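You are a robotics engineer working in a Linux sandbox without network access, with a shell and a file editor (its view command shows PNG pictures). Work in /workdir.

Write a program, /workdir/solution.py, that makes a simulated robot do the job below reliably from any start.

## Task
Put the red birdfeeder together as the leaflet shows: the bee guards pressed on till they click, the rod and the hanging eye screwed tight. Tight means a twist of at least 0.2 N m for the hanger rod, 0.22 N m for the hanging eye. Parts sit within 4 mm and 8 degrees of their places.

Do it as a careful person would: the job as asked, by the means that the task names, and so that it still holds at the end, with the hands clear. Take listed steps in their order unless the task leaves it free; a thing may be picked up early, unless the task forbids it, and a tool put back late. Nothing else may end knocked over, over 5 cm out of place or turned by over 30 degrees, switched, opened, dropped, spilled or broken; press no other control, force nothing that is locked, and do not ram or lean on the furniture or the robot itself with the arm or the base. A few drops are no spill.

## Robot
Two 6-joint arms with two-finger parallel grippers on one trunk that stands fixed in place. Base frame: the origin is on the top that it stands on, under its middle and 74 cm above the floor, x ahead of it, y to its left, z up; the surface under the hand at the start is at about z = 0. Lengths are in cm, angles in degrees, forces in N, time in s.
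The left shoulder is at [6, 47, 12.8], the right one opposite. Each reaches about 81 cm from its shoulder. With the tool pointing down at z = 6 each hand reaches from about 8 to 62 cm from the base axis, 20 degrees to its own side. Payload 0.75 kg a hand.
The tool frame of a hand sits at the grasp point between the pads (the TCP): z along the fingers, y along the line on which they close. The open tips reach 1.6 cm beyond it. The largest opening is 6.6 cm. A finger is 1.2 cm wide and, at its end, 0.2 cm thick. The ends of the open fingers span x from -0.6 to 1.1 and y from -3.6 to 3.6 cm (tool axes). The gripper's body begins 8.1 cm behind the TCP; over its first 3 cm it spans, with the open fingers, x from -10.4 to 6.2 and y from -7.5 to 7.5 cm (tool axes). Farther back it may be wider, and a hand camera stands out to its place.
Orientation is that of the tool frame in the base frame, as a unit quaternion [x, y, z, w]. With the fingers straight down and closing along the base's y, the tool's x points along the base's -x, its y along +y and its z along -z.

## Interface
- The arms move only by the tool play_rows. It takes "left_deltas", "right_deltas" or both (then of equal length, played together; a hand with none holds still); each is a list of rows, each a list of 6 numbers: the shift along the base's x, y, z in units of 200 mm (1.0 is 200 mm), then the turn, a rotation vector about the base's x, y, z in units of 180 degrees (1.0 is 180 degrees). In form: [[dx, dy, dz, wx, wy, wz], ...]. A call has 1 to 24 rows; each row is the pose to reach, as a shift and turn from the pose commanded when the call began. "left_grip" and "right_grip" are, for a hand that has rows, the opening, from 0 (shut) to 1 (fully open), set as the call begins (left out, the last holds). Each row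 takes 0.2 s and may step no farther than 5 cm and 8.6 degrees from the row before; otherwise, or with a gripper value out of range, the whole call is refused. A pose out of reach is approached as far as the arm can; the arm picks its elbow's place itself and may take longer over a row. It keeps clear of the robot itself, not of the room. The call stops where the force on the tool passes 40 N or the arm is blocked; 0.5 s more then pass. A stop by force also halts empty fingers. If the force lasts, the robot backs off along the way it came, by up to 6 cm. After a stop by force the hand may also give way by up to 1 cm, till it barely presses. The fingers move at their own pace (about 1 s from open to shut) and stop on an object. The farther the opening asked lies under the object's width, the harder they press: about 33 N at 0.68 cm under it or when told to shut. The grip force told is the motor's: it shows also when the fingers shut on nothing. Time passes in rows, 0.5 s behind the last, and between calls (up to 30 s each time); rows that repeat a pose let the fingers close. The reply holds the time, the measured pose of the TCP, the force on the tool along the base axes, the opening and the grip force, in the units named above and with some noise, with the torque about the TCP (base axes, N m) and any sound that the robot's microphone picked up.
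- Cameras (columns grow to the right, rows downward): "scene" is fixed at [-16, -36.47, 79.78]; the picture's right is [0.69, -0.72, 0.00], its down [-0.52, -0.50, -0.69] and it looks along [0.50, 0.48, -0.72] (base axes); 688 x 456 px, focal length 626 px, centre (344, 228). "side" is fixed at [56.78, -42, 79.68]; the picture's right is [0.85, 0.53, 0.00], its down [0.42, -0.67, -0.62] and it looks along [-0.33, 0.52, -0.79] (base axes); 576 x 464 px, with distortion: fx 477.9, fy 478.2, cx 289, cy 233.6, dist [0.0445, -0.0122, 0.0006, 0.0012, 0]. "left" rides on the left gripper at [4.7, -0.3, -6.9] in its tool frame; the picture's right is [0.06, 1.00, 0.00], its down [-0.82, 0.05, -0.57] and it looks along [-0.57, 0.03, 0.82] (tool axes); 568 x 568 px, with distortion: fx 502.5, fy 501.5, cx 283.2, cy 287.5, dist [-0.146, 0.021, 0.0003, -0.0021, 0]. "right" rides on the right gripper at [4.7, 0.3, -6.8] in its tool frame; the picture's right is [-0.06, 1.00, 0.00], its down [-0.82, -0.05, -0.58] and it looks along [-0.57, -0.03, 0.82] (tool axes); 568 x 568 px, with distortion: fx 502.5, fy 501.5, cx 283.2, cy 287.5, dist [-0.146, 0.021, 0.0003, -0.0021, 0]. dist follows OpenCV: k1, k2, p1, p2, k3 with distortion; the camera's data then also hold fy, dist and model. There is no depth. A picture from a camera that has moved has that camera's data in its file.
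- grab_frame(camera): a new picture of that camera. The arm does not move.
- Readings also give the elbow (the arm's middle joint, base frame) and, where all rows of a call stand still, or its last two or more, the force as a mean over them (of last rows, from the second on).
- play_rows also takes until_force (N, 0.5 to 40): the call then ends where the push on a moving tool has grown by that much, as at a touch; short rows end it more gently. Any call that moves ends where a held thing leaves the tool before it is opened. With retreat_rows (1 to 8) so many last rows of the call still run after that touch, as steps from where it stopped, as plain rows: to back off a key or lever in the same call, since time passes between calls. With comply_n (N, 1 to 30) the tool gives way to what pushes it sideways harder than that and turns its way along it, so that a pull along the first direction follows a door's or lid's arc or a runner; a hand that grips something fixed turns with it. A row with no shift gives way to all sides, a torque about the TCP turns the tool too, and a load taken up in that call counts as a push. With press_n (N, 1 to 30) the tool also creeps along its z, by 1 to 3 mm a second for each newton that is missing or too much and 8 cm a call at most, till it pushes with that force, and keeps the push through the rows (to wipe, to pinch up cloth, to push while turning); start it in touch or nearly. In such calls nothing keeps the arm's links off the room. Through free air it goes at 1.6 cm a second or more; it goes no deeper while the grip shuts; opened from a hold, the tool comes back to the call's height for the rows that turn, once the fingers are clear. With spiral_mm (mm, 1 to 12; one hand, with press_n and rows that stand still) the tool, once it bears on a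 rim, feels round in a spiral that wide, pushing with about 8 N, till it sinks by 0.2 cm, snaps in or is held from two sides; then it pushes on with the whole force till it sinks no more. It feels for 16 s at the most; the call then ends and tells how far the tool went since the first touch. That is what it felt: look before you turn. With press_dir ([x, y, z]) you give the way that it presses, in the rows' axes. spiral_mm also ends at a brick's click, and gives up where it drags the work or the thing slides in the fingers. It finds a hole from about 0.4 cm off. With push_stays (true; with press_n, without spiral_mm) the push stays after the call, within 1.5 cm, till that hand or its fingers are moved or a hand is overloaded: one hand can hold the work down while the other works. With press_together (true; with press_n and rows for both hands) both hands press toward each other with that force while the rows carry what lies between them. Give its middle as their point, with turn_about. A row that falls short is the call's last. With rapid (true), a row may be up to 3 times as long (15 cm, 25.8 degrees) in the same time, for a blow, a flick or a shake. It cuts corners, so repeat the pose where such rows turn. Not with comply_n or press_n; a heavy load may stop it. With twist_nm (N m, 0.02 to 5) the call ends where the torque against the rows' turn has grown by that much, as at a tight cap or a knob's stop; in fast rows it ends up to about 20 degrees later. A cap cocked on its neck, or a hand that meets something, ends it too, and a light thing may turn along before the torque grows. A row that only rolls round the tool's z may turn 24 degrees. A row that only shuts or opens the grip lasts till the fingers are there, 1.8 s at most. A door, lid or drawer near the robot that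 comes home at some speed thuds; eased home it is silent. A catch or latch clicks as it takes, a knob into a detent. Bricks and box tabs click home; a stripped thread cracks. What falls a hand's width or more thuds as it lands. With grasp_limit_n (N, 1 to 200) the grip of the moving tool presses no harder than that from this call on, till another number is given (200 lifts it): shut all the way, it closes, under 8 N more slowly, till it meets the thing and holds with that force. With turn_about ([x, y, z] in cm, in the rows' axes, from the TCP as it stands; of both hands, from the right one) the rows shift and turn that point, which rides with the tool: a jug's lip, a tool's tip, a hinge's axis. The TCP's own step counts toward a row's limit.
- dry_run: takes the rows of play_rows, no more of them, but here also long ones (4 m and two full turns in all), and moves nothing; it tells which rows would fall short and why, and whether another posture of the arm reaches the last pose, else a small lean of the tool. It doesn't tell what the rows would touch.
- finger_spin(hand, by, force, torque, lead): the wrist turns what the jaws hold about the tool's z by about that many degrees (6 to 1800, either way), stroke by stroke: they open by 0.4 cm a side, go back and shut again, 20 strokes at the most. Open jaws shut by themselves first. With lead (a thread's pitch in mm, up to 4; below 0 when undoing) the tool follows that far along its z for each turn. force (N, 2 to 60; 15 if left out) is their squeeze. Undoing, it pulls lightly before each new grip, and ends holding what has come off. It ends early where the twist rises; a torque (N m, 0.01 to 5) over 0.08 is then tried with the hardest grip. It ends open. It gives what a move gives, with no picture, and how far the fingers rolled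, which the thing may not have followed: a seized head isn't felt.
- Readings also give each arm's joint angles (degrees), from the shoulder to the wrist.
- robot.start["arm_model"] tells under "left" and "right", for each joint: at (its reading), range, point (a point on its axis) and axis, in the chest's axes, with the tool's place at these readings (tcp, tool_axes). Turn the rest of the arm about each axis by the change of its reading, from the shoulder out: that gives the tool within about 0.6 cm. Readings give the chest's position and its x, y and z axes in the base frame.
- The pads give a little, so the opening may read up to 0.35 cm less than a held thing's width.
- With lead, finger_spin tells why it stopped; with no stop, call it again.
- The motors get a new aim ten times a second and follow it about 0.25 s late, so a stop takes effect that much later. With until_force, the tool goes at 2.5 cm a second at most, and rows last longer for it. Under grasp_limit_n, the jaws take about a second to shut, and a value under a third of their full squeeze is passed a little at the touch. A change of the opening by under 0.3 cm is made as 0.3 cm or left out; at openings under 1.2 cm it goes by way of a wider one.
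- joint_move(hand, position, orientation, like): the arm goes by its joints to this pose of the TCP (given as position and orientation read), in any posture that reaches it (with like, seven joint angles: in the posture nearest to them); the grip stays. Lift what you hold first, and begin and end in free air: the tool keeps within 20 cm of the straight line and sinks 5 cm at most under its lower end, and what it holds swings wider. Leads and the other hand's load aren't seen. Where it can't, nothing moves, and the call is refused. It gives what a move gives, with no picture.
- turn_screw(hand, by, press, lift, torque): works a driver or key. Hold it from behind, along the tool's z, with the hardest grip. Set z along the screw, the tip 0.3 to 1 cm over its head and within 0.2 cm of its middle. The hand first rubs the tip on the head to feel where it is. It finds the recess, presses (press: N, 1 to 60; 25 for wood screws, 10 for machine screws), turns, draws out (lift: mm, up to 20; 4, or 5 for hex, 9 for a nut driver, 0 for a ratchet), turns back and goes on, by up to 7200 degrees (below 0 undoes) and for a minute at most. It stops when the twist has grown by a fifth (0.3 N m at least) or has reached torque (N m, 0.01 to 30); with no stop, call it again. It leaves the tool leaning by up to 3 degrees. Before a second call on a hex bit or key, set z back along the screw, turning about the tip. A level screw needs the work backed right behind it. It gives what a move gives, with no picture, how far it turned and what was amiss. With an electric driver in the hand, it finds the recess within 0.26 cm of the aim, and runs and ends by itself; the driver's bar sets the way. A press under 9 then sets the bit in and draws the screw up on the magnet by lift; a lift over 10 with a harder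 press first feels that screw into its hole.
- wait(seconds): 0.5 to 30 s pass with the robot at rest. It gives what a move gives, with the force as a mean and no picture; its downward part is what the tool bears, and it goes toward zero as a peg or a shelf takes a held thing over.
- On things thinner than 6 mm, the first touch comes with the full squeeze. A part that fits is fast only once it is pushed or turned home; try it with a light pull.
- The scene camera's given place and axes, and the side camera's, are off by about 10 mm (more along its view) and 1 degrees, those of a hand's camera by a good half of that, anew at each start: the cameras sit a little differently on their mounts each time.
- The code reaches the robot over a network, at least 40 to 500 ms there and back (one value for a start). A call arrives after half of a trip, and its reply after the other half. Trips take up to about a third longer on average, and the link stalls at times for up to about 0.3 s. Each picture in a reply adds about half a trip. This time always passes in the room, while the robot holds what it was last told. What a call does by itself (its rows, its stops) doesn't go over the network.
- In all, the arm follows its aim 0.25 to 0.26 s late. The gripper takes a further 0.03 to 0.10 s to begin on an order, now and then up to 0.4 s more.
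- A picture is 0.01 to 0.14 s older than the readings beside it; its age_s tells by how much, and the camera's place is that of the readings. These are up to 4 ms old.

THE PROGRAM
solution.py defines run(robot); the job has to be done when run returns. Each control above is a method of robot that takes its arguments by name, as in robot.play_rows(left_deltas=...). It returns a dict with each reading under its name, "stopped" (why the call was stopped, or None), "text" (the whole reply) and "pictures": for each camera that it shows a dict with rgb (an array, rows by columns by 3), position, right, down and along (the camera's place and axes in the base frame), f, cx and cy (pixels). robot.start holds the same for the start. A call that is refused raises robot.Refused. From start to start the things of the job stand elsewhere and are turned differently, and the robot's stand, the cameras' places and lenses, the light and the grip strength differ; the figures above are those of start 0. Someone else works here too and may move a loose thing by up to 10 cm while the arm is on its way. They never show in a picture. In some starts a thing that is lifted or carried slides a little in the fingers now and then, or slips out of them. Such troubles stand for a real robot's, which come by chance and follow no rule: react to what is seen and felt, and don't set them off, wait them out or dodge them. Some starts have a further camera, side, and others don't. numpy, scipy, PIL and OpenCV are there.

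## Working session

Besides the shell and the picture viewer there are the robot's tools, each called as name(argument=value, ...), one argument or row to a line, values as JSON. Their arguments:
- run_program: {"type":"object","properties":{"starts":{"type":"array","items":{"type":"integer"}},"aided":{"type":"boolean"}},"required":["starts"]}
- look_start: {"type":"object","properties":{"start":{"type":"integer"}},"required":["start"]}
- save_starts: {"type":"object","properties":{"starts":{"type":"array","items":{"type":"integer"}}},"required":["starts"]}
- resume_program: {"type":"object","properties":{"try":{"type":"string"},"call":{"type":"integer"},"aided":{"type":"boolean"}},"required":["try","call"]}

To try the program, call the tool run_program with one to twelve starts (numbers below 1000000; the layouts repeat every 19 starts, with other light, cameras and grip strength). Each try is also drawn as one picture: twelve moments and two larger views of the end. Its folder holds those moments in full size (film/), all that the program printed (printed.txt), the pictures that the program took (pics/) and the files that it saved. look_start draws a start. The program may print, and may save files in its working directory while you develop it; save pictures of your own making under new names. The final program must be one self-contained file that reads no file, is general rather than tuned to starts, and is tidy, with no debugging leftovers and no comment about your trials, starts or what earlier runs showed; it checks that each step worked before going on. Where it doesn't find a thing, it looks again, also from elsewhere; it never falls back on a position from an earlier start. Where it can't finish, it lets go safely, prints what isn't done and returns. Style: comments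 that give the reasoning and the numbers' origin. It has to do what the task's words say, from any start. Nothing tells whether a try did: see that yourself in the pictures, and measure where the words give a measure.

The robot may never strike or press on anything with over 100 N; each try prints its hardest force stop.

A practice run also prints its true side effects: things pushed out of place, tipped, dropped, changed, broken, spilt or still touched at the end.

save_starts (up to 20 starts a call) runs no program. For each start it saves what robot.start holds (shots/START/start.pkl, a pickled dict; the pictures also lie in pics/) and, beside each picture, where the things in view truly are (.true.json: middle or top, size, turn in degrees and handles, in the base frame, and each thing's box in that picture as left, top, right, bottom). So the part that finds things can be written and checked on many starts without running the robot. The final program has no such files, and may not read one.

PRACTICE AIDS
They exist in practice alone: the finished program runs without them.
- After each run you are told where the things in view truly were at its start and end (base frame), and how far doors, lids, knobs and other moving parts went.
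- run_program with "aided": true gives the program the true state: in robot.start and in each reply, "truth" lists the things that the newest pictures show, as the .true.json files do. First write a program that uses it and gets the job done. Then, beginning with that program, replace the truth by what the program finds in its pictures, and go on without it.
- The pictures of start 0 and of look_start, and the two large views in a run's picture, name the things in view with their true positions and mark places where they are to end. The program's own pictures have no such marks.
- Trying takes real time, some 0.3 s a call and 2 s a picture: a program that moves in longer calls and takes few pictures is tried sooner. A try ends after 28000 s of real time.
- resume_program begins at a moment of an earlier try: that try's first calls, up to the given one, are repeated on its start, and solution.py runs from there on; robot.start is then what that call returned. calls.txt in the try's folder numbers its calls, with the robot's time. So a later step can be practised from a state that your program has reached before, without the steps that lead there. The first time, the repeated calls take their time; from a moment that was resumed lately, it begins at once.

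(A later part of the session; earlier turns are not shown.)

```bash
cd /workdir && cat src/30_shot.py src/40_find.py src/50_calibrate.py
```

```text
# --------------------------------------------------------------- the pictures

class Shot:
    """A picture from a hand's camera, placed with the arm's present calibration."""

    def __init__(self, arm, picture):
        self.arm = arm
        self.focal = np.array([picture["f"], picture.get("fy", picture["f"])])
        self.middle = np.array([picture["cx"], picture["cy"]], float)
        self.dist = np.array(picture.get("dist", np.zeros(5)), float)
        self.read_c, self.read_R = camera_of(picture)
        # An arm creeps a little after its move, so the picture holds the freshest reading of the tool.
        arm.read_R = self.read_R @ arm.camera[1].T
        arm.read_p = self.read_c - arm.read_R @ arm.camera[0]
        self.read_tool = arm.read_p, arm.read_R
        self.joints = arm.chain(arm.q)[2:]
        # The table is grey and fills most of the view: dividing by its colour takes out
        # the camera's brightness and cast, and leaves the table at about 1.
        rgb = picture["rgb"].astype(np.float32)
        some = rgb[::4, ::4].reshape(-1, 3)
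        grey = some[(some.min(1) > 0.7 * some.max(1)) & (some.max(1) > 80)]
        self.rgb = rgb / (np.median(grey, 0) if len(grey) > 200 else np.float32(150))
        self.tints = {}
        self.place()

    def tint(self, colour):
        if colour not in self.tints:
            self.tints[colour] = tint(self.rgb, colour)
        return self.tints[colour]

    def posed(self, errors):
        """The camera's place and axes under the given errors of its arm."""
        return self.arm.corrected(self.joints, self.read_c + self.read_R @ errors[11:14],
                                  self.read_R @ turn(errors[14:]), errors)

    def place(self):
        self.c, self.R = self.posed(self.arm.errors)
        self.tool = self.arm.corrected(self.joints, *self.read_tool, self.arm.errors)

    def project(self, points):
        """Pixels of points of the base frame; far outside the picture where there are none."""
        X = (np.asarray(points, float) - self.c) @ self.R
        depth = np.maximum(X[..., 2], 0.1)
        x, y = X[..., 0] / depth, X[..., 1] / depth
        k1, k2, p1, p2, k3 = self.dist
        r = np.minimum(x * x + y * y, 1.3)      # beyond this the lens formula folds back
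        gain = 1 + r * (k1 + r * (k2 + r * k3))
        bent = np.stack([x * gain + 2 * p1 * x * y + p2 * (r + 2 * x * x),
                         y * gain + p1 * (r + 2 * y * y) + 2 * p2 * x * y], -1)
        return np.where((r < 1.3)[..., None], bent * self.focal + self.middle, -999.0)

    def rays(self, pixels):
        """Lines of sight in the camera's own axes, with a depth of 1."""
        K = np.array([[self.focal[0], 0, self.middle[0]], [0, self.focal[1], self.middle[1]], [0, 0, 1]])
        flat = cv2.undistortPointsIter(np.array(pixels, float).reshape(-1, 1, 2), K, self.dist,
                                       None, None, (3, 30, 1e-9)).reshape(-1, 2)
        return np.c_[flat, np.ones(len(flat))]

    def on_level(self, pixels, z):
        sight = self.rays(pixels) @ self.R.T
        return self.c + sight * (z - self.c[2]) / np.minimum(sight[:, 2:], -0.05)

    def read(self, pixels, image=None):
        pixels = np.asarray(pixels, np.float32)
        return cv2.remap(self.rgb if image is None else image, pixels[..., 0], pixels[..., 1],
                         cv2.INTER_LINEAR, borderMode=cv2.BORDER_CONSTANT, borderValue=0)

    def from_above(self, low, high, z, step, image=None):
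        """The level z as a map: rows run along x and columns along y."""
        x, y = np.meshgrid(np.arange(low[0], high[0], step), np.arange(low[1], high[1], step), indexing="ij")
        return self.read(self.project(np.stack([x, y, np.full_like(x, z)], -1)), image)


# ------------------------------------------------------------- finding things

def circle(r, z, n=32):
    angles = np.arange(n) * 2 * np.pi / n
    return np.c_[r * np.cos(angles), r * np.sin(angles), np.full(n, z)]


def drum(r, low, high):
    return np.r_[circle(r, low), circle(r, high)]


def hoop(r, thickness, n=24):
    """A level ring of round wire about the origin, in convex pieces."""
    cuts = [np.array([(r + x) * spoke + y * UP for x, y, _ in circle(thickness / 2, 0, 8)])
            for spoke in circle(1, 0, n)]
    return [np.r_[cuts[k - 1], cuts[k]] for k in range(n)]


def laid(shape, middle, z, dip=0):
    """A shape laid on its side: its top points along x and dips, and its axis' point at middle lies z high."""
    return [(piece - middle * UP)[:, [2, 0, 1]] @ turn([0, dip, 0]).T + z * UP for piece in shape]


def tint(rgb, name):
    """How much each pixel looks like the named colour, from 0 to 1."""
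    r, g, b = rgb[..., 0], rgb[..., 1], rgb[..., 2]
    if name == "red":
        return ramp((r - np.maximum(g, b)) / (r + 0.1), 0.15, 0.5)
    if name == "yellow":        # guards and brass
        return ramp((g - b) / (g + 0.1), 0.12, 0.45) * ramp(r / (g + 0.01), 0.8, 0.95) * ramp(g / (r + 0.01), 0.35, 0.5)
    if name == "green":
        return ramp((g - np.maximum(r, b)) / (g + 0.1), 0.05, 0.3)
    if name == "white":
        return ramp(rgb.min(-1), 0.5, 0.75) * ramp(rgb.min(-1) / (rgb.max(-1) + 0.01), 0.6, 0.75)
    if name == "black":
        # On a logarithmic scale it stands out as well in the hand's own shadow as in the light.
        return ramp(np.log(rgb.max(-1) + 0.02), -0.1, -1.3) * ramp(np.ptp(rgb, axis=-1) / (rgb.max(-1) + 0.1), 0.45, 0.25)
    return 1 - (r + g) / 2      # "dim", and not clipped, so that a hole's edge stays where it is


def islands(image):
    """An image without the patches that run out of it, as the black fingers and arms do."""
    labels = cv2.connectedComponents((image > 0.5).astype(np.uint8))[1]
    edge = np.r_[labels[0], labels[-1], labels[:, 0], labels[:, -1]]
    return image * ~np.isin(labels, np.r_[0, edge])


def summit(three):
    """Where the parabola through three neighbours peaks."""
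    return float(np.clip((three[2] - three[0]) / max(4 * three[1] - 2 * three[0] - 2 * three[2], 1e-9), -1, 1))


def match(shot, image, shape, place, reach, band=0.15, nested=False):
    """Slide the outline of a shape (convex pieces about place) over an image, by reach at most.

    Gives the place where the image steps most across the outline, and that step. Only a
    narrow band along the outline counts, so a finger that hides a piece of it does no harm.
    Of nested pieces, each is a step further in than the one before.
    """
    shape = [piece for piece in shape if shot.project(place + piece).min() > -900]
    if not shape:
        return place, 0.0
    points, cuts = np.concatenate(shape), np.cumsum([len(piece) for piece in shape])[:-1]
    middle = points.mean(0)
    for _ in range(2):
        corners = shot.project(place + points)
        if corners.min() < -900:
            return place, 0.0
        scale = shot.focal[0] / ((place + middle - shot.c) @ shot.R[:, 2])
        blur, play = max(band * scale, 1.3), int(reach * scale) + 2
        low = np.floor(corners.min(0) - 2.5 * blur)
        size = (np.ceil(corners.max(0) + 2.5 * blur) - low + 1).astype(int)
        fine = np.zeros(size[::-1] * 3, np.uint8)
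        for k, piece in enumerate(np.split(np.rint(((corners - low) * 3 + 1) * 16).astype(np.int32), cuts), 1):
            cv2.fillConvexPoly(fine, cv2.convexHull(piece), 255 * k / len(shape) if nested else 255, cv2.LINE_8, 4)
        mask = cv2.resize(fine, tuple(size), interpolation=cv2.INTER_AREA).astype(np.float32) / 255
        kernel = cv2.GaussianBlur(mask, (0, 0), blur / 3) - cv2.GaussianBlur(mask, (0, 0), blur)
        window = cv2.getRectSubPix(image, tuple(size + 2 * play), tuple(low + (size - 1) / 2))
        steps = cv2.matchTemplate(window, kernel / (kernel * mask).sum(), cv2.TM_CCORR)
        row, column = np.array(np.unravel_index(steps[1:-1, 1:-1].argmax(), (2 * play - 1,) * 2)) + 1
        shift = np.array([column + summit(steps[row, column - 1:column + 2]),
                          row + summit(steps[row - 1:row + 2, column])]) - play
        place = shot.on_level(shot.project(place + middle) + shift, place[2] + middle[2])[0] - middle
        reach = min(reach, band)
    return place, float(steps[row, column])


def cupped(shot, place):
    """How much a thin bright rim stands out round a flower: from close by, 0.02 or more unless it is upturned."""
    rings = np.array([circle(r, 1.3, 48) for r in np.arange(1.1, 2.01, 0.04)])
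    light = 1 - shot.read(shot.project(place + rings), shot.tint("dim"))
    return (light[3:-3] - np.maximum(light[:-6], light[6:])).max(0).mean() / light.mean()


# The stretch of table that the two arms can work on, and the cell size of maps of it.
LOW, HIGH, CELL = np.array([-4.0, -56.0]), np.array([68.0, 64.0]), 0.25


@dataclass(eq=False)
class Kind:
    """A kind of part. Heights count from its foot."""
    name: str
    colour: str
    probe: tuple            # points that have its colour, and the share of them that has to show it
    body: tuple = None      # its outline in convex pieces, and the least step of colour across that
    hole: tuple = None      # its bore's radius and height, and the radius of the plain rim
    close: list = None      # the nested outlines to go by between the fingers
    mark: tuple = None      # what gives it away from afar: a colour, inner and outer radius, height
    radius: float = 0.0
    height: float = 0.0
    grip: tuple = (0, 0)    # where it is gripped: how far along its yaw, and how high
    pad: tuple = (0.3, 0, 1.2)      # the point of the tool that goes there: the pads' middle, near the tips
    width: float = 0.0      # the opening that is then read
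    wider: float = 2.2      # and how much more the fingers open to pass
    round: bool = True
    rights: tuple = None    # if it has fallen: what a quarter turn makes of it, and how far back and up the new foot is

    @property
    def opening(self):
        return min(self.width + self.wider, 6.6)

    def shows(self, shot, place, yaw=0.0):
        points, share = self.probe
        pixels = shot.project(place + points @ turn([0, 0, yaw]).T)
        return shot.read(pixels[None], shot.tint(self.colour)).mean() / share

    def find(self, shot):
        """All parts of this kind that a picture shows on the table."""
        colour, inner, outer, z = self.mark
        n = int((outer + 0.7) / CELL)
        far = np.hypot(*np.mgrid[-n:n + 1, -n:n + 1]) * CELL
        mark = (far >= inner) & (far <= outer)
        around = ~mark & (far >= inner - 0.7) & (far <= outer + 0.7)
        image, enough = (islands(shot.tint(colour)), 0.25) if colour == "black" else (shot.tint(colour), 0.15)
        votes = cv2.filter2D(shot.from_above(LOW, HIGH, z, CELL, image), -1, mark / mark.sum() - around / around.sum())
        peaks = np.argwhere((votes > enough) & (votes >= cv2.dilate(votes, np.ones((2 * n + 1,) * 2))))
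        parts = []
        for guess in np.c_[LOW + peaks * CELL, np.zeros(len(peaks))]:
            # Seen flatter than 35 degrees, things hide their own holes and lie too far off to measure.
            if apart(guess, shot.c) < 1.43 * shot.c[2] and self.shows(shot, guess) > 0.6:
                part = self.measure(shot, guess, 0.7 if self.round else 2.0)
                if part and all(apart(part.place, other.place) > 1 for other in parts):
                    parts.append(part)
        return parts

    def outline(self, shot, place, reach, yaw, close=False):
        """Fit the outline; where the part isn't round, in finer and finer turns about yaw."""
        sweeps = [[0]] if self.round else [range(0, 360, 20)] * (yaw is None) + [(-14, -7, 0, 7, 14), (-3, 0, 3)]
        shape, yaw = self.close if close else self.body[0], yaw or 0.0
        for sweep in sweeps:
            fits = [(*match(shot, shot.tint(self.colour), [piece @ turn([0, 0, yaw + by]).T for piece in shape],
                            place, reach, nested=close), yaw + by) for by in sweep]
            place, step, yaw = max(fits, key=lambda fit: fit[1])
            reach = 0.4
        return place, step, yaw

    def measure(self, shot, guess, reach, yaw=None, held=False):
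        """The part whose foot lies within about reach of guess, or None.

        The fingers hide much of a held part's outline and shade it, and its hole shows
        whatever lies below, so less is asked of it.
        """
        place, fit, strict = np.array(guess, float), 1.0, 0.4 if held else 1.0
        if held and self.hole and not self.close:
            r, z, rim = self.hole
            own = np.median(shot.read(shot.project(place + circle(rim, z))[None])[0], 0)
            unlike = ramp(np.abs(shot.rgb - own).max(-1) / own.max(), 0.05, 0.25)
            place, step = match(shot, unlike, [circle(r, z)], place, reach, band=0.06)
            DBG.append((self.name, 'held', step))
            return Part(self, place) if step > 0.2 else None
        if self.body:
            place, fit, yaw = self.outline(shot, place, reach, yaw, held and bool(self.close))
            DBG.append((self.name, 'body', fit))
            if fit < strict * self.body[1]:
                return None
            reach = 0.25
        if self.hole and not held:
            r, z, rim = self.hole
            place, step = match(shot, shot.tint("dim"), [circle(r, z)], place, reach, band=min(0.12, r * 0.6))
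            around = shot.project(place + circle(rim, z))[None]
            light, finger = 1 - shot.read(around, shot.tint("dim")), shot.read(around, shot.tint("black")).mean() > 0.5
            DBG.append((self.name, 'hole', step / max(np.median(light), 0.01), light.min() / max(np.median(light), 0.01)))
            if step < 0.33 * np.median(light) or light.min() < 0.7 * np.median(light) or finger:
                return None
            fit += step
        if self is UPTURNED_FLOWER and not held:
            DBG.append((self.name, 'cup', cupped(shot, place)))
            if np.linalg.norm(place - shot.c) > 19 or cupped(shot, place) > 0.012:
                return None
            fit += 1
        DBG.append((self.name, 'probe', self.shows(shot, place, yaw or 0.0)))
        return Part(self, place, yaw or 0.0, fit) if self.shows(shot, place, yaw or 0.0) > strict else None

DBG = []

@dataclass(eq=False)
class Part:
    kind: Kind
    place: np.ndarray       # the middle of its foot
    yaw: float = 0.0
    fit: float = 1.0        # the steps of colour across its outline and its hole's edge
    sightings: int = 1      # none where it has gone missing


# The parts' sizes were measured in close-ups of the hand cameras.
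DISH = Kind("dish", "red", (circle(9.55, 1.8), 0.3), body=([piece + 1.8 * UP for piece in hoop(9.55, 0.7)], 0.25),
            mark=("red", 9.25, 9.85, 1.8), radius=10.0, height=6.9, grip=(0, 3.8), width=1.15)
COVER = Kind("cover", "red", (np.r_[circle(2.5, 1.2), circle(4, 1.2)], 0.5), hole=(0.66, 2.9, 1.1),
             mark=("dim", 0, 0.66, 2.9), radius=7.45, height=2.9, grip=(0, 2.1), width=2.9)
FLOWER = Kind("flower", "white", (circle(0.9, 0.95), 0.9), hole=(0.44, 0.85, 0.75),
              mark=("dim", 0, 0.44, 0.85), radius=1.75, height=1.3, grip=(0, 0.8), width=3.25)
GUARD_BODY = [np.r_[drum(0.73, 0, 1.4), circle(0.5, 1.73)]]
GUARD = Kind("bee guard", "yellow", (circle(0.4, 1.73), 0.35), hole=(0.18, 1.73, 0.38), body=(GUARD_BODY, 0.6), close=GUARD_BODY,
             mark=("yellow", 0, 0.8, 0.9), radius=0.75, height=1.73, grip=(0, 1.2), width=1.35)
# The rod's knurled base mirrors what is around it, the face on top of that doesn't.
ROD = Kind("rod", "yellow", (np.r_[circle(1, 2.2, 8), circle(0.6, 7.2, 8)], 0.6), close=[drum(1.3, 0, 2.08), circle(1.32, 2.08)],
           body=([drum(1.3, 0, 2.2), drum(0.4, 2.2, 6.8), drum(0.9, 6.8, 7.2), drum(0.3, 7.2, 11.0)], 0.4),
           mark=("yellow", 0, 1.4, 1.1), radius=1.35, height=11.0, grip=(0, 3.4), width=0.72, wider=3.9)
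# It is carried by its shaft, so low that the collar clears the fingers, but only the knurl takes the
# twist. The tips just get there, with the rod's top 0.4 cm short of the palm. What is screwed has to
# lie on the wrist's axis.
KNURL = replace(ROD, grip=(0, 2.1), pad=(0, 0, 1.2), width=2.55, wider=2.2)
MOAT = Kind("moat", "green", (circle(2.1, 2.4), 0.6), hole=(0.36, 2.6, 0.58),
            body=([np.r_[circle(2.2, 0), circle(2.45, 2.4)]], 0.3),
            mark=("green", 0, 2.5, 1.3), radius=2.5, height=2.6, grip=(0, 1.8), width=4.85)
# The eye is a barrel with a ring on top. Its yaw is the way that the ring spans, or points as it lies.
EYE_BODY = [drum(1.28, 0, 1.9)] + [piece @ turn([90, 0, 0]) + 3.4 * UP for piece in hoop(1.37, 0.6, 16)]
EYE = Kind("eye", "black", (circle(0.8, 1.9), 0.55), body=(EYE_BODY, 0.42), mark=("black", 0, 1.4, 1.0),
           radius=1.7, height=5.1, grip=(0, 0.9), pad=(0, 0, 1.2), width=2.45, round=False)
LYING_EYE = Kind("eye", "black", (circle(0.7, 1.25) - [0.8, 0, 0], 0.4), body=(laid(EYE_BODY, 2.55, 1.25), 0.35),
                 mark=("black", 0, 1.6, 1.25), radius=2.7, height=2.6, grip=(0.85, 1.25), pad=(0.35, 0, 0.7),
                 width=3.2, round=False, rights=(EYE, 2.55, 1.25))

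# How else a part may lie once it has slipped from the fingers.
ASIDE = dict(hole=None, close=None, round=False)
LYING_GUARD = replace(GUARD, probe=(circle(0.5, 1.2), 0.6), body=(laid(GUARD_BODY, 0.86, 0.73), 0.6), radius=1.1,
                      grip=(0.25, 0.65), rights=(GUARD, 0.86, 0.73), **ASIDE)
UPTURNED_GUARD = replace(GUARD, probe=(circle(0.58, 1.73), 0.6), body=(laid(GUARD_BODY, 0.86, 0.86, 90), 0.6),
                         hole=(0.43, 1.73, 0.6), close=None, grip=(0, 1.0), rights=(LYING_GUARD, 0.73, 0.86))
LYING_ROD = replace(ROD, probe=(circle(0.7, 2.2), 0.3), body=(laid(ROD.body[0], 1.1, 1.4, 4.5), 0.4), radius=3.0, height=2.8,
                    grip=(2.3, 1.1), wider=2.2, rights=(ROD, 1.1, 1.5), **ASIDE)
LYING_MOAT = replace(MOAT, probe=(circle(0.9, 4.2), 0.6), body=(laid(MOAT.body[0], 1.2, 2.3, -6), 0.3), mark=("green", 0, 1.8, 2.3),
                     height=4.8, grip=(0.3, 2.2), width=4.7, rights=(MOAT, 1.2, 2.2), **ASIDE)
UPTURNED_MOAT = replace(MOAT, body=(laid(MOAT.body[0], 1.3, 1.3, 90), 0.3), probe=(circle(1.8, 2.6), 0.6),
                        grip=(0, 1.4), width=4.7, rights=(LYING_MOAT, 2.35, 1.3))
# Stood on its edge, a flower falls onto its heavier foot.
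UPTURNED_FLOWER = replace(FLOWER, hole=(0.44, 1.3, 0.75), grip=(0, 0.6), rights=(FLOWER, 1.7, 0.4))
OTHER_POSES = [EYE, LYING_GUARD, UPTURNED_GUARD, LYING_ROD, LYING_MOAT, UPTURNED_MOAT, UPTURNED_FLOWER]

# What the parts go onto. Their heights count from the table.
POST = Kind("post", "yellow", (circle(0.1, 6.55), 0.3), body=([drum(0.6, 2.35, 5.35), drum(0.3, 5.35, 6.85)], 0.3), height=6.85)
STUD = Kind("stud", "yellow", POST.probe, body=([circle(0.6, 5.35), drum(0.3, 5.35, 6.85)], 0.3), height=6.85)
PEG = Kind("peg", "red", (circle(0.3, 5.55), 1e-3), hole=(0.16, 5.55, 0.27), height=5.55)
ROD_TOP = Kind("rod's top", "yellow", (circle(0.1, 16), 0.3), body=([drum(0.9, 12.3, 12.7), drum(0.3, 12.7, 16.5)], 0.3), height=16.5)
ROD_TIP = Kind("rod's tip", "yellow", ROD_TOP.probe, body=([drum(0.3, 15.3, 16.5)], 0.3), height=16.5)
# ------------------------------------------------------------ self-calibration

# The inner corners of the open fingertips on the camera's side, in the tool frame.
CORNERS = np.array([[0.82, -3.33, 1.6], [0.82, 3.33, 1.6]])


def fingertips(shots):
    """Lines of sight to the two corners. The fingers are what stays dark in the pictures of a hand."""
    light = np.sort([shot.rgb.mean(-1) for shot in shots], 0)[-2]
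    dark = cv2.resize(light, None, fx=3, fy=3, interpolation=cv2.INTER_LINEAR) < 0.7
    labels = cv2.connectedComponents(dark.astype(np.uint8))[1]
    corners = []
    for inward, edge in ((1, labels[:, 15]), (-1, labels[:, -15])):
        rows, columns = np.nonzero(labels == np.bincount(edge[edge > 0], minlength=1).argmax())
        best = (inward * columns - rows).argmax()
        corners.append((np.array([columns[best], rows[best]]) - 1) / 3)
    return shots[0].rays(corners)


def settle(misfit, x, rounds=3):
    """Least squares for unknowns of size about 1, in which pairs that fit badly lose their weight."""
    for _ in range(rounds):
        r = misfit(x).ravel()
        J = np.array([(misfit(x + 1e-3 * e).ravel() - r) / 1e-3 for e in np.eye(len(x))]).T
        step = np.zeros(len(x))
        for _ in range(10):
            weight = np.repeat(1 / (1 + ((r + J @ step).reshape(-1, 2) ** 2).sum(1) / 4), 2)
            step = -np.linalg.solve(J.T * weight @ J + np.eye(len(x)), J.T * weight @ r + x)
        x = x + step
    return x


def calibrate(arms, shots, gates):
    """Find the errors of both arms under which all pictures agree.

    A part's height is known, so each sighting gives a place. Sightings of one kind that lie
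    within a gate of each other are taken for the same part, and the gate narrows step by step.
    The fingertips tie each camera to its tool. Gives, for each arm, how many of its sightings
    are borne out by another picture.
    """
    kinds = [DISH, COVER, FLOWER, GUARD, MOAT]
    levels = np.array([kind.hole[1] if kind.hole else kind.mark[3] for kind in kinds])
    found = [(i, k, *((part.place + levels[k] * UP - shot.c) @ shot.R))
             for i, shot in enumerate(shots) for k, kind in enumerate(kinds) for part in kind.find(shot)]
    if not found:
        return np.zeros(len(arms), int)
    found = np.array(found)
    picture, kind, sight = found[:, 0].astype(int), found[:, 1].astype(int), found[:, 2:]
    owner = np.array([arms.index(shot.arm) for shot in shots])
    tips = [fingertips([shot for shot in shots if shot.arm is arm]) for arm in arms]
    # A pixel covers more of the table the farther off it is; the dish's thin ring is the least sure.
    doubt = (sight[:, 2] / 30) ** 1.5 * np.where(kind == 0, 2.5, 1)

    def places(x):
        errors = x.reshape(len(arms), -1) * LIKELY
        c, R = map(np.array, zip(*[shot.posed(errors[a]) for shot, a in zip(shots, owner)]))
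        way = np.einsum("nij,nj->ni", R[picture], sight)
        return (c[picture] + way * ((levels[kind] - c[picture, 2]) / way[:, 2])[:, None])[:, :2]

    def gaps(x):
        at = places(x)
        same = (kind[:, None] == kind) & (picture[:, None] != picture)
        return np.where(same, np.linalg.norm(at[:, None] - at, axis=2), np.inf)

    def misfit(x):
        at = places(x)
        misses = [(at[a] - at[b]) / np.hypot(doubt[a], doubt[b])[:, None] / (gate / 7)]
        for arm, seen, errors in zip(arms, tips, x.reshape(len(arms), -1) * LIKELY):
            corners = ((CORNERS - arm.camera[0]) @ arm.camera[1] - errors[11:14]) @ turn(errors[14:])
            misses.append((corners / corners[:, 2:] - seen)[:, :2] * 10 / (gate / 10))
        return np.concatenate(misses)

    x = np.concatenate([arm.errors / LIKELY for arm in arms])
    for gate in gates:
        a, b = np.nonzero(np.triu(gaps(x) < gate))
        x = settle(misfit, x, 2)
    for arm, errors in zip(arms, x.reshape(len(arms), -1) * LIKELY):
        arm.errors = errors
    for shot in shots:
        shot.place()
    return np.bincount(owner[picture[gaps(x).min(1) < 0.15]], minlength=len(arms))
```

```bash
cd /workdir && cat src/60_room.py src/70_hands.py
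```

```text
# ------------------------------------------------------------ room for the hands

# The ways to hold the hand that are tried, by lean and yaw.
LEANS, YAWS = np.arange(-24, 25, 8), np.arange(0, 360, 15)
AXES = np.array([[tool_axes(yaw, lean) for yaw in YAWS] for lean in LEANS])
# The hand's underside as points of the tool frame, each with the radius that it stands for:
# the box that the robot's description gives for the body, the camera, and the wrist.
BODY = np.array([(x, y, -8.1, 2.0) for x in np.linspace(-8.4, 4.2, 5) for y in np.linspace(-5.5, 5.5, 5)]
                + [(4.7, 0, -5.5, 1.5), (5, 0, -14, 4), (-5, 0, -14, 4), (4, 0, -21, 4), (-4, 0, -21, 4)])
MAST = 3.0      # the radius of the scene camera's mast, which rises at the origin and leans back


def hand(opening, load=None):
    fingers = [(0.25, side * (opening / 2 + out), z, r) for side in (-1, 1)
               for out, z, r in ((0.3, 1.6, 0.6), (0.3, -1, 1.0), (0.9, -4.5, 1.7))]
    foot = [(0, 0, load.pad[2] + load.grip[1], load.radius)] if load else []
    return np.r_[BODY, fingers + foot]


def grasp(kind, R):
    """From where a part stands to the TCP that grips it. Leaning tips dip, so they are set higher."""
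    return (kind.grip[1] + 0.4 * abs(R[..., 2, :1])) * UP - R @ kind.pad


def hover(kind, R):
    """From that grip back along the fingers, till the tips are well over the part."""
    return -R[..., 2] * max(5.0, kind.height + 2.8 - kind.grip[1] - kind.pad[2])


class Room:
    """What stands where, and which poses and ways that leaves to the hands."""

    def __init__(self, arms):
        self.parts = []             # the dish, and whatever is still loose
        self.top = DISH.height      # how tall the feeder has grown
        self.tried = []             # the arm, place and axes of each grip so far
        # The robot's own body, with the margin that it keeps from it as found by dry runs:
        # the walls are to be gone round, the feet may be passed over.
        self.walls = [(x, 0, MAST, 80) for x in (0, -4, -8)]
        self.walls += [(*arm.shoulder[:2], r, h) for arm in arms for r, h in ((12.5, 10), (7, 16))]
        self.feet = [(0, 0, 5.4, 4)]
        self.bare = np.zeros(np.rint((HIGH - LOW) / CELL).astype(int), np.uint8)        # table seen with nothing on it
        self.clutter = np.zeros(self.bare.shape, np.float32)        # how high other things may stand

    def chart(self, shots):
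        """Mark where pictures show the bare table, and reckon with other things everywhere else.

        They are taken as 7 cm high. What runs on to the far edge is a leaflet, which leans
        back at 60 degrees and is 27 cm high.
        """
        def morph(image, how, size):
            return cv2.morphologyEx(image, how, np.ones((int(size / CELL) + 1,) * 2, np.uint8))

        for shot in shots:
            rgb = shot.from_above(LOW, HIGH, 0, CELL)
            light = rgb.mean(-1)
            grey = (np.ptp(rgb, axis=-1) < 0.12 * light) & (light > 0.65) & (light < 1.12)
            self.bare |= morph(cv2.medianBlur(grey.astype(np.uint8), 7), cv2.MORPH_OPEN, 2.5)
        for part in self.parts:
            row, column = self.cells(part.place)
            cv2.circle(self.bare, (int(column), int(row)), int((part.kind.radius + 1) / CELL), 1, -1)
        taken = morph(1 - self.bare, cv2.MORPH_OPEN, 3)
        leaflet = np.minimum.accumulate(morph(taken, cv2.MORPH_CLOSE, 4)[::-1])[::-1]
        height = np.where(leaflet, np.minimum(1.73 * CELL * leaflet.cumsum(0), 27), 7 * taken)
        self.clutter = morph(height.astype(np.float32), cv2.MORPH_DILATE, 6)        # to 3 cm around

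    def cells(self, points):
        cells = np.clip(np.rint((points[..., :2] - LOW) / CELL).astype(int), 0, np.array(self.bare.shape) - 1)
        return cells[..., 0], cells[..., 1]

    def things(self, without=()):
        """What stands on the table as upright cylinders: x, y, radius and height."""
        rows = list(self.feet)
        for part in self.parts:
            if part not in without:
                sizes = [(part.kind.radius, part.kind.height)]
                if part.kind is DISH:       # the perch ring, the cover with its guards, and the middle
                    sizes = [(DISH.radius, 2.7), (COVER.radius, 6.4), (MOAT.radius, self.top)]
                rows += [(*part.place[:2], r, h) for r, h in sizes]
        return rows

    def trespass(self, points):
        """How far the points of a hand dip into what may stand there."""
        return np.maximum(self.clutter[self.cells(points)] - points[..., 2], 0).max(-1)

    def cost(self, arm, p, R, shape, without=()):
        """How unwelcome these poses are to a hand of this shape: about 1 is fine, infinite is impossible."""
        cost = arm.awkward(p, R)
        can = np.isfinite(cost)
        points = p[can][:, None] + shape[:, :3] @ np.broadcast_to(R, p.shape + (3,))[can].transpose(0, 2, 1)
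        gap = np.full(len(points), np.inf)
        for x, y, r, h in self.things(without) + self.walls:
            side = np.hypot(points[..., 0] - x, points[..., 1] - y) - r - shape[:, 3]
            gap = np.minimum(gap, np.maximum(side, points[..., 2] - h).min(-1))
        cost[can] += np.where(gap > 0, 2 * ramp(gap, 1.5, 0) ** 2, np.inf) + 0.6 * self.trespass(points[:, :len(BODY)] - UP)
        return cost

    def holds(self, arm, kind, spots, without, axes=AXES):
        """The cost of gripping a part, or of letting it go, by spot, lean and yaw. The tall rod allows no lean."""
        p, shape = spots[:, None, None] + grasp(kind, axes), hand(kind.opening)
        cost = np.maximum(self.cost(arm, p, axes, shape, without), self.cost(arm, p + hover(kind, axes), axes, shape, without))
        if axes is AXES:
            cost += np.where(abs(LEANS) <= (0 if kind is ROD else 24), abs(LEANS) / 20, np.inf)[:, None]
        return cost

    def grips(self, arm, part, axes=AXES):
        """The cost of gripping a part where it is, by lean and yaw."""
        fits = part.kind.round | (abs(wrap(YAWS - part.yaw, 180 if axes is AXES else 360)) <= 7.5)
        cost = np.where(fits, self.holds(arm, part.kind, part.place[None], [part], axes)[0], np.inf)
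        for other, place, R in self.tried:      # where a grip has failed, one that differs by over 25 degrees is better
            if other is arm and apart(place, part.place) < 1:
                cost += 1.0 * ((axes * R).sum((-1, -2)) > 1 + 2 * np.cos(np.radians(25)))
        return cost

    def free(self, radius, without, gap=1.0, step=2.0):
        """Spots of the bare table where there is room for something of this radius."""
        spots = np.mgrid[LOW[0]:HIGH[0]:step, LOW[1]:HIGH[1]:step, :1].reshape(3, -1).T
        room = self.trespass(spots[:, None] + circle(radius, 0)) == 0
        for x, y, r, _ in self.things(without) + self.walls:
            room &= np.hypot(spots[:, 0] - x, spots[:, 1] - y) > r + radius + gap
        return spots[room]

    def way(self, arm, goal):
        """The straight line to a pose, bent round the robot's body and lifted over things just as far as needed.

        A load goes slower and low, so that it would not fall far.
        """
        def spread(need):       # a detour is complete one step early, and grows by 2.5 cm a step
            steps = abs(np.arange(len(need))[:, None] - np.arange(len(need)))
            return np.maximum(need - 2.5 * np.maximum(steps - 1, 0), 0).max(1)

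        shape, stride = hand(max(arm.width, 4.0)), 4.2
        if arm.load:
            shape, stride = np.r_[hand(arm.width, arm.load.kind), [(*arm.held, arm.load.kind.radius)]], 2.6
        p, R = map(np.array, zip(arm.pose(), *arm.line(arm.pose(), goal, stride)))
        outward = (p - arm.shoulder) * [1, 1, 0]        # from 21 cm on, the hand may turn as it likes
        p += unit(outward) * np.maximum(21 - np.linalg.norm(outward, axis=1, keepdims=True), 0)
        points, radii = p[:, None] + shape[:, :3] @ R.transpose(0, 2, 1), shape[:, 3]
        across = (MAST + radii + 1.5) ** 2 - points[..., 1] ** 2
        ahead = spread(np.where(across > 0, np.sqrt(abs(across)) - points[..., 0], 0).max(1))
        points[..., 0] += ahead[:, None]
        need = self.trespass(points - UP)
        for x, y, r, h in self.things():
            near = np.hypot(points[..., 0] - x, points[..., 1] - y) < r + radii + 1.5
            need = np.maximum(need, np.where(near, h + 1.2 - points[..., 2], 0).max(1))
        p += np.c_[ahead, np.zeros(len(p)), spread(need)]
        return [(arm.within_reach(a, b), b) for a, b in zip(p, R)] + [goal]


# ------------------------------------------------------- looking and carrying

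# The first look round, for either arm: bearing from its shoulder toward the other arm, distance and
# height of the TCP, and the hand's roll and lean. The views overlap and differ in every joint, as
# the calibration needs, and stay above the tallest loose part. The first is also the arm's rest.
VIEWS = [(5, 30, 25, 0, -10), (22, 21, 24, 70, -10), (40, 45, 20, 100, 0), (35, 35, 24, 0, -14),
         (62, 46, 20, -70, 0), (64, 50, 19, -160, -18), (57, 34, 25, 0, -15), (78, 31, 22, 0, -5)]
MORE_VIEWS = [(28, 38, 22, -60, -10), (48, 26, 23, 50, -15), (50, 44, 21, 30, -20), (68, 38, 22, 110, -10)]
# Where to look for what is missing; one picture shows some 12 cm to all sides.
SPOTS = [np.array([x, y, 0.0]) for x in (10, 24, 38, 52) for y in range(-36, 55, 15) if x > 10 or abs(y) < 38]
# A lying part is taken with the hand leaning one way, and stood up by leaning it the other way.
# The body stays 2 cm over the table in both; the part rights itself by the last 5 degrees.
TILTED, RAISED = (np.array([[tool_axes(yaw, lean) for yaw in YAWS]]) for lean in (-32, 53))


def view(arm, way, far, z, roll, lean):
    inward = -np.sign(arm.shoulder[1])
    return at_height(arm.shoulder + far * heading(inward * way), z), tool_axes(inward * (way + roll), lean)


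class Hands:
    """Both arms at the table: they find, pick up, carry and put down. One works while the other rests."""

    def __init__(self, robot):
        self.arms = [Arm(robot, side) for side in ("left", "right")]
        self.room = Room(self.arms)
        self.busy = None
        self.kinds = [DISH, COVER, FLOWER, GUARD, ROD, MOAT, LYING_EYE]
        self.loose = {kind.name: 5 if kind in (FLOWER, GUARD) else 1 for kind in self.kinds}     # what should be there

    def travel(self, arm, p, R, opening=None):
        if self.busy not in (None, arm):
            self.rest(self.busy)
        self.busy = arm
        if arm.follow(self.room.way(arm, (p, R)), opening)["stopped"]:
            raise Trouble(f"the {arm.side} arm was stopped on its way")

    def rest(self, arm):
        self.travel(arm, *view(arm, *VIEWS[0]), 6.6)
        self.busy = None

    def nearest(self, spot):
        return min(self.arms, key=lambda arm: apart(arm.shoulder, spot))

    def known(self, kind):
        return [part for part in self.room.parts if part.kind.name == kind.name and part.sightings]

    def expect(self, kind):
        """From now on, reckon with all the ways in which a part of this kind can lie."""
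        self.kinds = self.kinds + [pose for pose in OTHER_POSES if pose.name == kind.name and pose not in self.kinds]

    def note(self, shot, about=None):
        """Take the parts that a picture shows into the room; only the one it is about may change its pose."""
        found = [part for kind in self.kinds if self.loose[kind.name] for part in kind.find(shot)]
        for part in found:
            # A part fits several of its poses a little, and what sits on the feeder seems to lie behind it.
            if any(other.kind.name == part.kind.name and other.fit > part.fit
                   and apart(other.place, part.place) < 2 * part.kind.radius for other in found):
                continue
            seen_at = part.place + (shot.c - part.place) * 5 / shot.c[2]
            if part.kind is not DISH and any(apart(seen_at, dish.place) < COVER.radius for dish in self.known(DISH)):
                continue
            alike = [old for old in self.room.parts if old.kind.name == part.kind.name]
            same = [old for old in alike if apart(old.place, part.place) < 1.5] or [old for old in alike if not old.sightings]
            if not same:
                self.room.parts.append(part)
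            elif same[0].kind is part.kind or same[0] is about or not same[0].sightings:
                part.sightings += same[0].sightings
                vars(same[0]).update(vars(part))

    def weed(self):
        """Where more parts were seen than there should be, keep the best attested."""
        for kind in self.kinds:
            for part in sorted(self.known(kind), key=lambda part: -part.sightings - part.fit)[self.loose[kind.name]:]:
                self.room.parts.remove(part)

    def survey(self):
        """Look the table over, calibrate the arms by what they saw, and find the parts."""
        shots = []
        for arm in self.arms:
            arm.reckon()
            self.rest(arm)
        for views in (VIEWS, MORE_VIEWS):
            for arm in self.arms:
                for numbers in views:
                    self.travel(arm, *view(arm, *numbers), 6.6)
                    shots.append(arm.look())
            # The second round starts from the first one's result, and so pairs the sightings better.
            calibrate(self.arms, shots, (6, 4, 2.5, 1.5, 0.8))
            if calibrate(self.arms, shots, (0.8, 0.4, 0.2)).min() >= 12:
                break
        for shot in shots:
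            self.note(shot)
        self.weed()
        self.room.chart(shots)
        for kind in self.kinds:
            self.search(kind, SPOTS[2])

    def regard(self, arm, spot, distance):
        """A picture of a spot, from as steeply above as suits the arm, and clear of the fingers."""
        sight = AXES @ unit(np.array([-0.47, 0, 1]))
        p = spot - distance * sight - AXES @ arm.camera[0]
        roll = wrap(YAWS - bearing(spot - arm.shoulder)) - arm.roll(*arm.pose())
        cost = self.room.cost(arm, p, AXES, hand(6.6)) + 6 * (1 + sight[..., 2]) + abs(roll) / 200
        if not np.isfinite(cost.min()):
            raise Trouble("there is no room to look")
        self.travel(arm, p[least(cost)], AXES[least(cost)], 6.6)
        shot = arm.look()
        self.room.chart([shot])
        return shot

    def search(self, kind, near):
        """Look over the table, from near outward, till no part of this kind is missing."""
        def look_at(spot, distance, about=None):
            arm = self.busy if self.busy and apart(self.busy.shoulder, spot) < 58 else self.nearest(spot)
            try:
                self.note(self.regard(arm, spot, distance), about)
            except Trouble:
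                pass

        before = self.known(kind)
        for spot in sorted([near, *SPOTS], key=lambda spot: apart(spot, near)):
            if len(self.known(kind)) >= self.loose[kind.name]:
                break
            self.expect(kind)
            look_at(at_height(spot, 0), 28)
            for part in [part for part in self.known(kind) if part not in before]:
                look_at(part.place + UP, 14 + part.kind.height, part)       # only a close look tells how it lies
                before.append(part)
        self.room.parts = [part for part in self.room.parts if part.sightings or part.kind.name != kind.name]
        self.weed()

    def candidates(self, kind):
        """The known parts of a kind, and of them those that two pictures agree on, if there are any."""
        if not self.known(kind):
            self.search(kind, SPOTS[2])
        parts = self.known(kind)
        if not parts:
            raise Trouble(f"no {kind.name} is to be seen")
        return [part for part in parts if part.sightings > 1] or parts

    def pick(self, arm, part, R):
        """Grip a part, measure how it sits in the hand, and lift it."""
        kind = part.kind
        looks = POST if kind is DISH else kind       # from close by, little shows of the dish's rim
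        self.room.tried.append((arm, part.place, R))
        self.travel(arm, part.place + grasp(kind, R) + hover(kind, R), R, 6.6)
        arm.reckon()
        shot = arm.look()
        self.room.chart([shot])
        seen = looks.measure(shot, part.place, 1.2, part.yaw)
        if not seen:
            part.sightings = 0
            raise Trouble(f"the {kind.name} isn't where it was")
        part.place, part.yaw = seen.place, seen.yaw
        if not kind.round:
            R = turn([0, 0, wrap(part.yaw - bearing(-R[:, 0]), 180)]) @ R
        target = part.place + kind.grip[0] * heading(part.yaw) + grasp(kind, R) + R @ kind.pad
        arm.approach(target, kind.pad, R, 0.12, kind.opening)
        if arm.sink(kind.pad, target[2]) > 0.5:
            raise Trouble(f"the fingers don't get down to the {kind.name}")
        arm.grip(0)
        if abs(arm.width - kind.width) > 0.35:
            raise Trouble(f"the fingers didn't close on the {kind.name} as they should")
        # The part still stands on the table, so one picture tells where it is in the hand.
        seen = looks.measure(arm.look(), part.place, 0.5, part.yaw, held=True) or part
        p, now = arm.pose()
        arm.load, arm.held, arm.upright = part, (seen.place - p) @ now, R
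        self.room.parts.remove(part)
        self.lift(arm, 2.0)

    def lift(self, arm, z):
        """Raise the foot of the held part straight up to z."""
        p, R = arm.pose()
        reply = arm.move(arm.within_reach(p + (z - arm.spot(arm.held)[2]) * UP, R), step=1.0)
        if reply["stopped"] or abs(arm.width - arm.load.kind.width) > 0.35:
            raise Trouble(f"the {arm.load.kind.name} didn't come along")

    def release(self, arm):
        """Let go and draw back. An arm that still leaned on the part would drop as the fingers open."""
        kind, width = arm.load.kind, arm.width
        arm.ease()
        arm.nod(0.2, min(width + kind.wider, 6.6))
        arm.load = None
        if arm.width < width + 1.2:       # the tips have spread against something, such as a flower's cup
            arm.grip(width + 0.4)
        p, R = arm.pose()
        arm.move(p + hover(kind, R), R, step=2.0)

    def put(self, arm, spot, R, slid=0.0):
        """Put down what the hand holds, which may hang lower than it did by up to slid."""
        part = arm.load
        self.travel(arm, *arm.above(spot, arm.held, R, 2 + slid))
        # The soft arm turns 0.2 cm too far into 2 N, which stands the part squarely on the table.
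        if arm.sink(arm.held, -0.2) > 1.2 + slid:
            raise Trouble(f"something is in the way under the {part.kind.name}")
        part.place = at_height(arm.spot(arm.held), 0)
        part.yaw += bearing(-R[:, 0]) - bearing(-arm.upright[:, 0])
        part.sightings = 2
        self.room.parts.append(part)
        self.release(arm)

    def put_aside(self, arm):
        """Put down what the hand holds, on the handiest free spot."""
        kind, axes = arm.load.kind, np.array([[turn([0, 0, by]) @ arm.upright for by in YAWS]])
        spots = self.room.free(kind.radius, [])
        cost = self.room.holds(arm, kind, spots, [], axes)[:, 0]
        cost += 0.1 * np.linalg.norm(spots - arm.spot(arm.held), axis=1)[:, None]
        if not np.isfinite(cost).any():
            raise Trouble(f"there is no room to put the {kind.name} down")
        spot, yaw = least(cost)
        self.put(arm, spots[spot], axes[0, yaw], slid=min(kind.height - kind.grip[1], 3))

    def carry(self, part, onward, most=np.inf, stand=False):
        """Move a part to the free spot from which it can best go on, if that costs less than most.

        onward gives the cost of going on from spots, by spot and by the part's yaw there.
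        With stand, a fallen part is given a quarter turn on the way.
        """
        kind, before, after = (part.kind.rights[0], TILTED, RAISED) if stand else (part.kind, AXES, AXES)
        spots = self.room.free(kind.radius, [part], step=1.0 if kind is DISH else 2.0)
        later = onward(spots) + 0.03 * np.linalg.norm(spots - part.place, axis=1)[:, None]
        spots, later = spots[later.min(1) < most], later[later.min(1) < most]
        # A quarter turn leaves a part lying along the hand's yaw, or the eye's ring spanning from pad to pad.
        across = 90 * (kind is EYE)
        turned = np.rint((YAWS + np.where(stand, across, part.yaw - YAWS[:, None])) / 15).astype(int) % len(YAWS)
        plan = None
        for arm in self.arms:
            grips = self.room.grips(arm, part, before)
            if len(spots) and grips.min() < most:
                # By spot, lean, the yaw to pick it up with and the yaw to put it down with.
                cost = (grips[..., None] + self.room.holds(arm, kind, spots, [part], after)[:, :, None]
                        + later[:, None, turned])
                if cost.min() < most:
                    most, plan = cost.min(), (arm, *least(cost))
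        if not plan:
            return False
        arm, spot, lean, first, second = plan
        self.pick(arm, part, before[lean, first])
        if stand:
            (_, back, up), yaw = part.kind.rights, bearing(-arm.upright[:, 0])
            arm.held = arm.held + (up * UP - back * heading(yaw)) @ arm.upright
            arm.upright = tool_axes(yaw, 53)
            part.kind, part.yaw = kind, yaw + across
            self.expect(kind)
        self.put(arm, spots[spot], after[lean, second])
        return True

    def turn_up(self, part, onward):
        """Give a fallen part a quarter turn toward upright, and leave it where it can best go on."""
        def tilted(kind):
            return lambda spots: np.min([self.room.holds(arm, kind, spots, [part], TILTED)[:, 0] for arm in self.arms], 0)

        if part.kind.rights[0].rights:
            onward = tilted(part.kind.rights[0])
        if not self.carry(part, onward, 9, stand=True):
            self.carry(part, tilted(part.kind))     # to where the tilted hand has room for it
            if not self.carry(part, onward, stand=True):
                raise Trouble(f"there is no room to stand the {part.kind.name} up")
        if part.kind is not EYE:        # the others may roll or tip as they are let go
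            part.sightings = 0
            self.search(part.kind, part.place)
```

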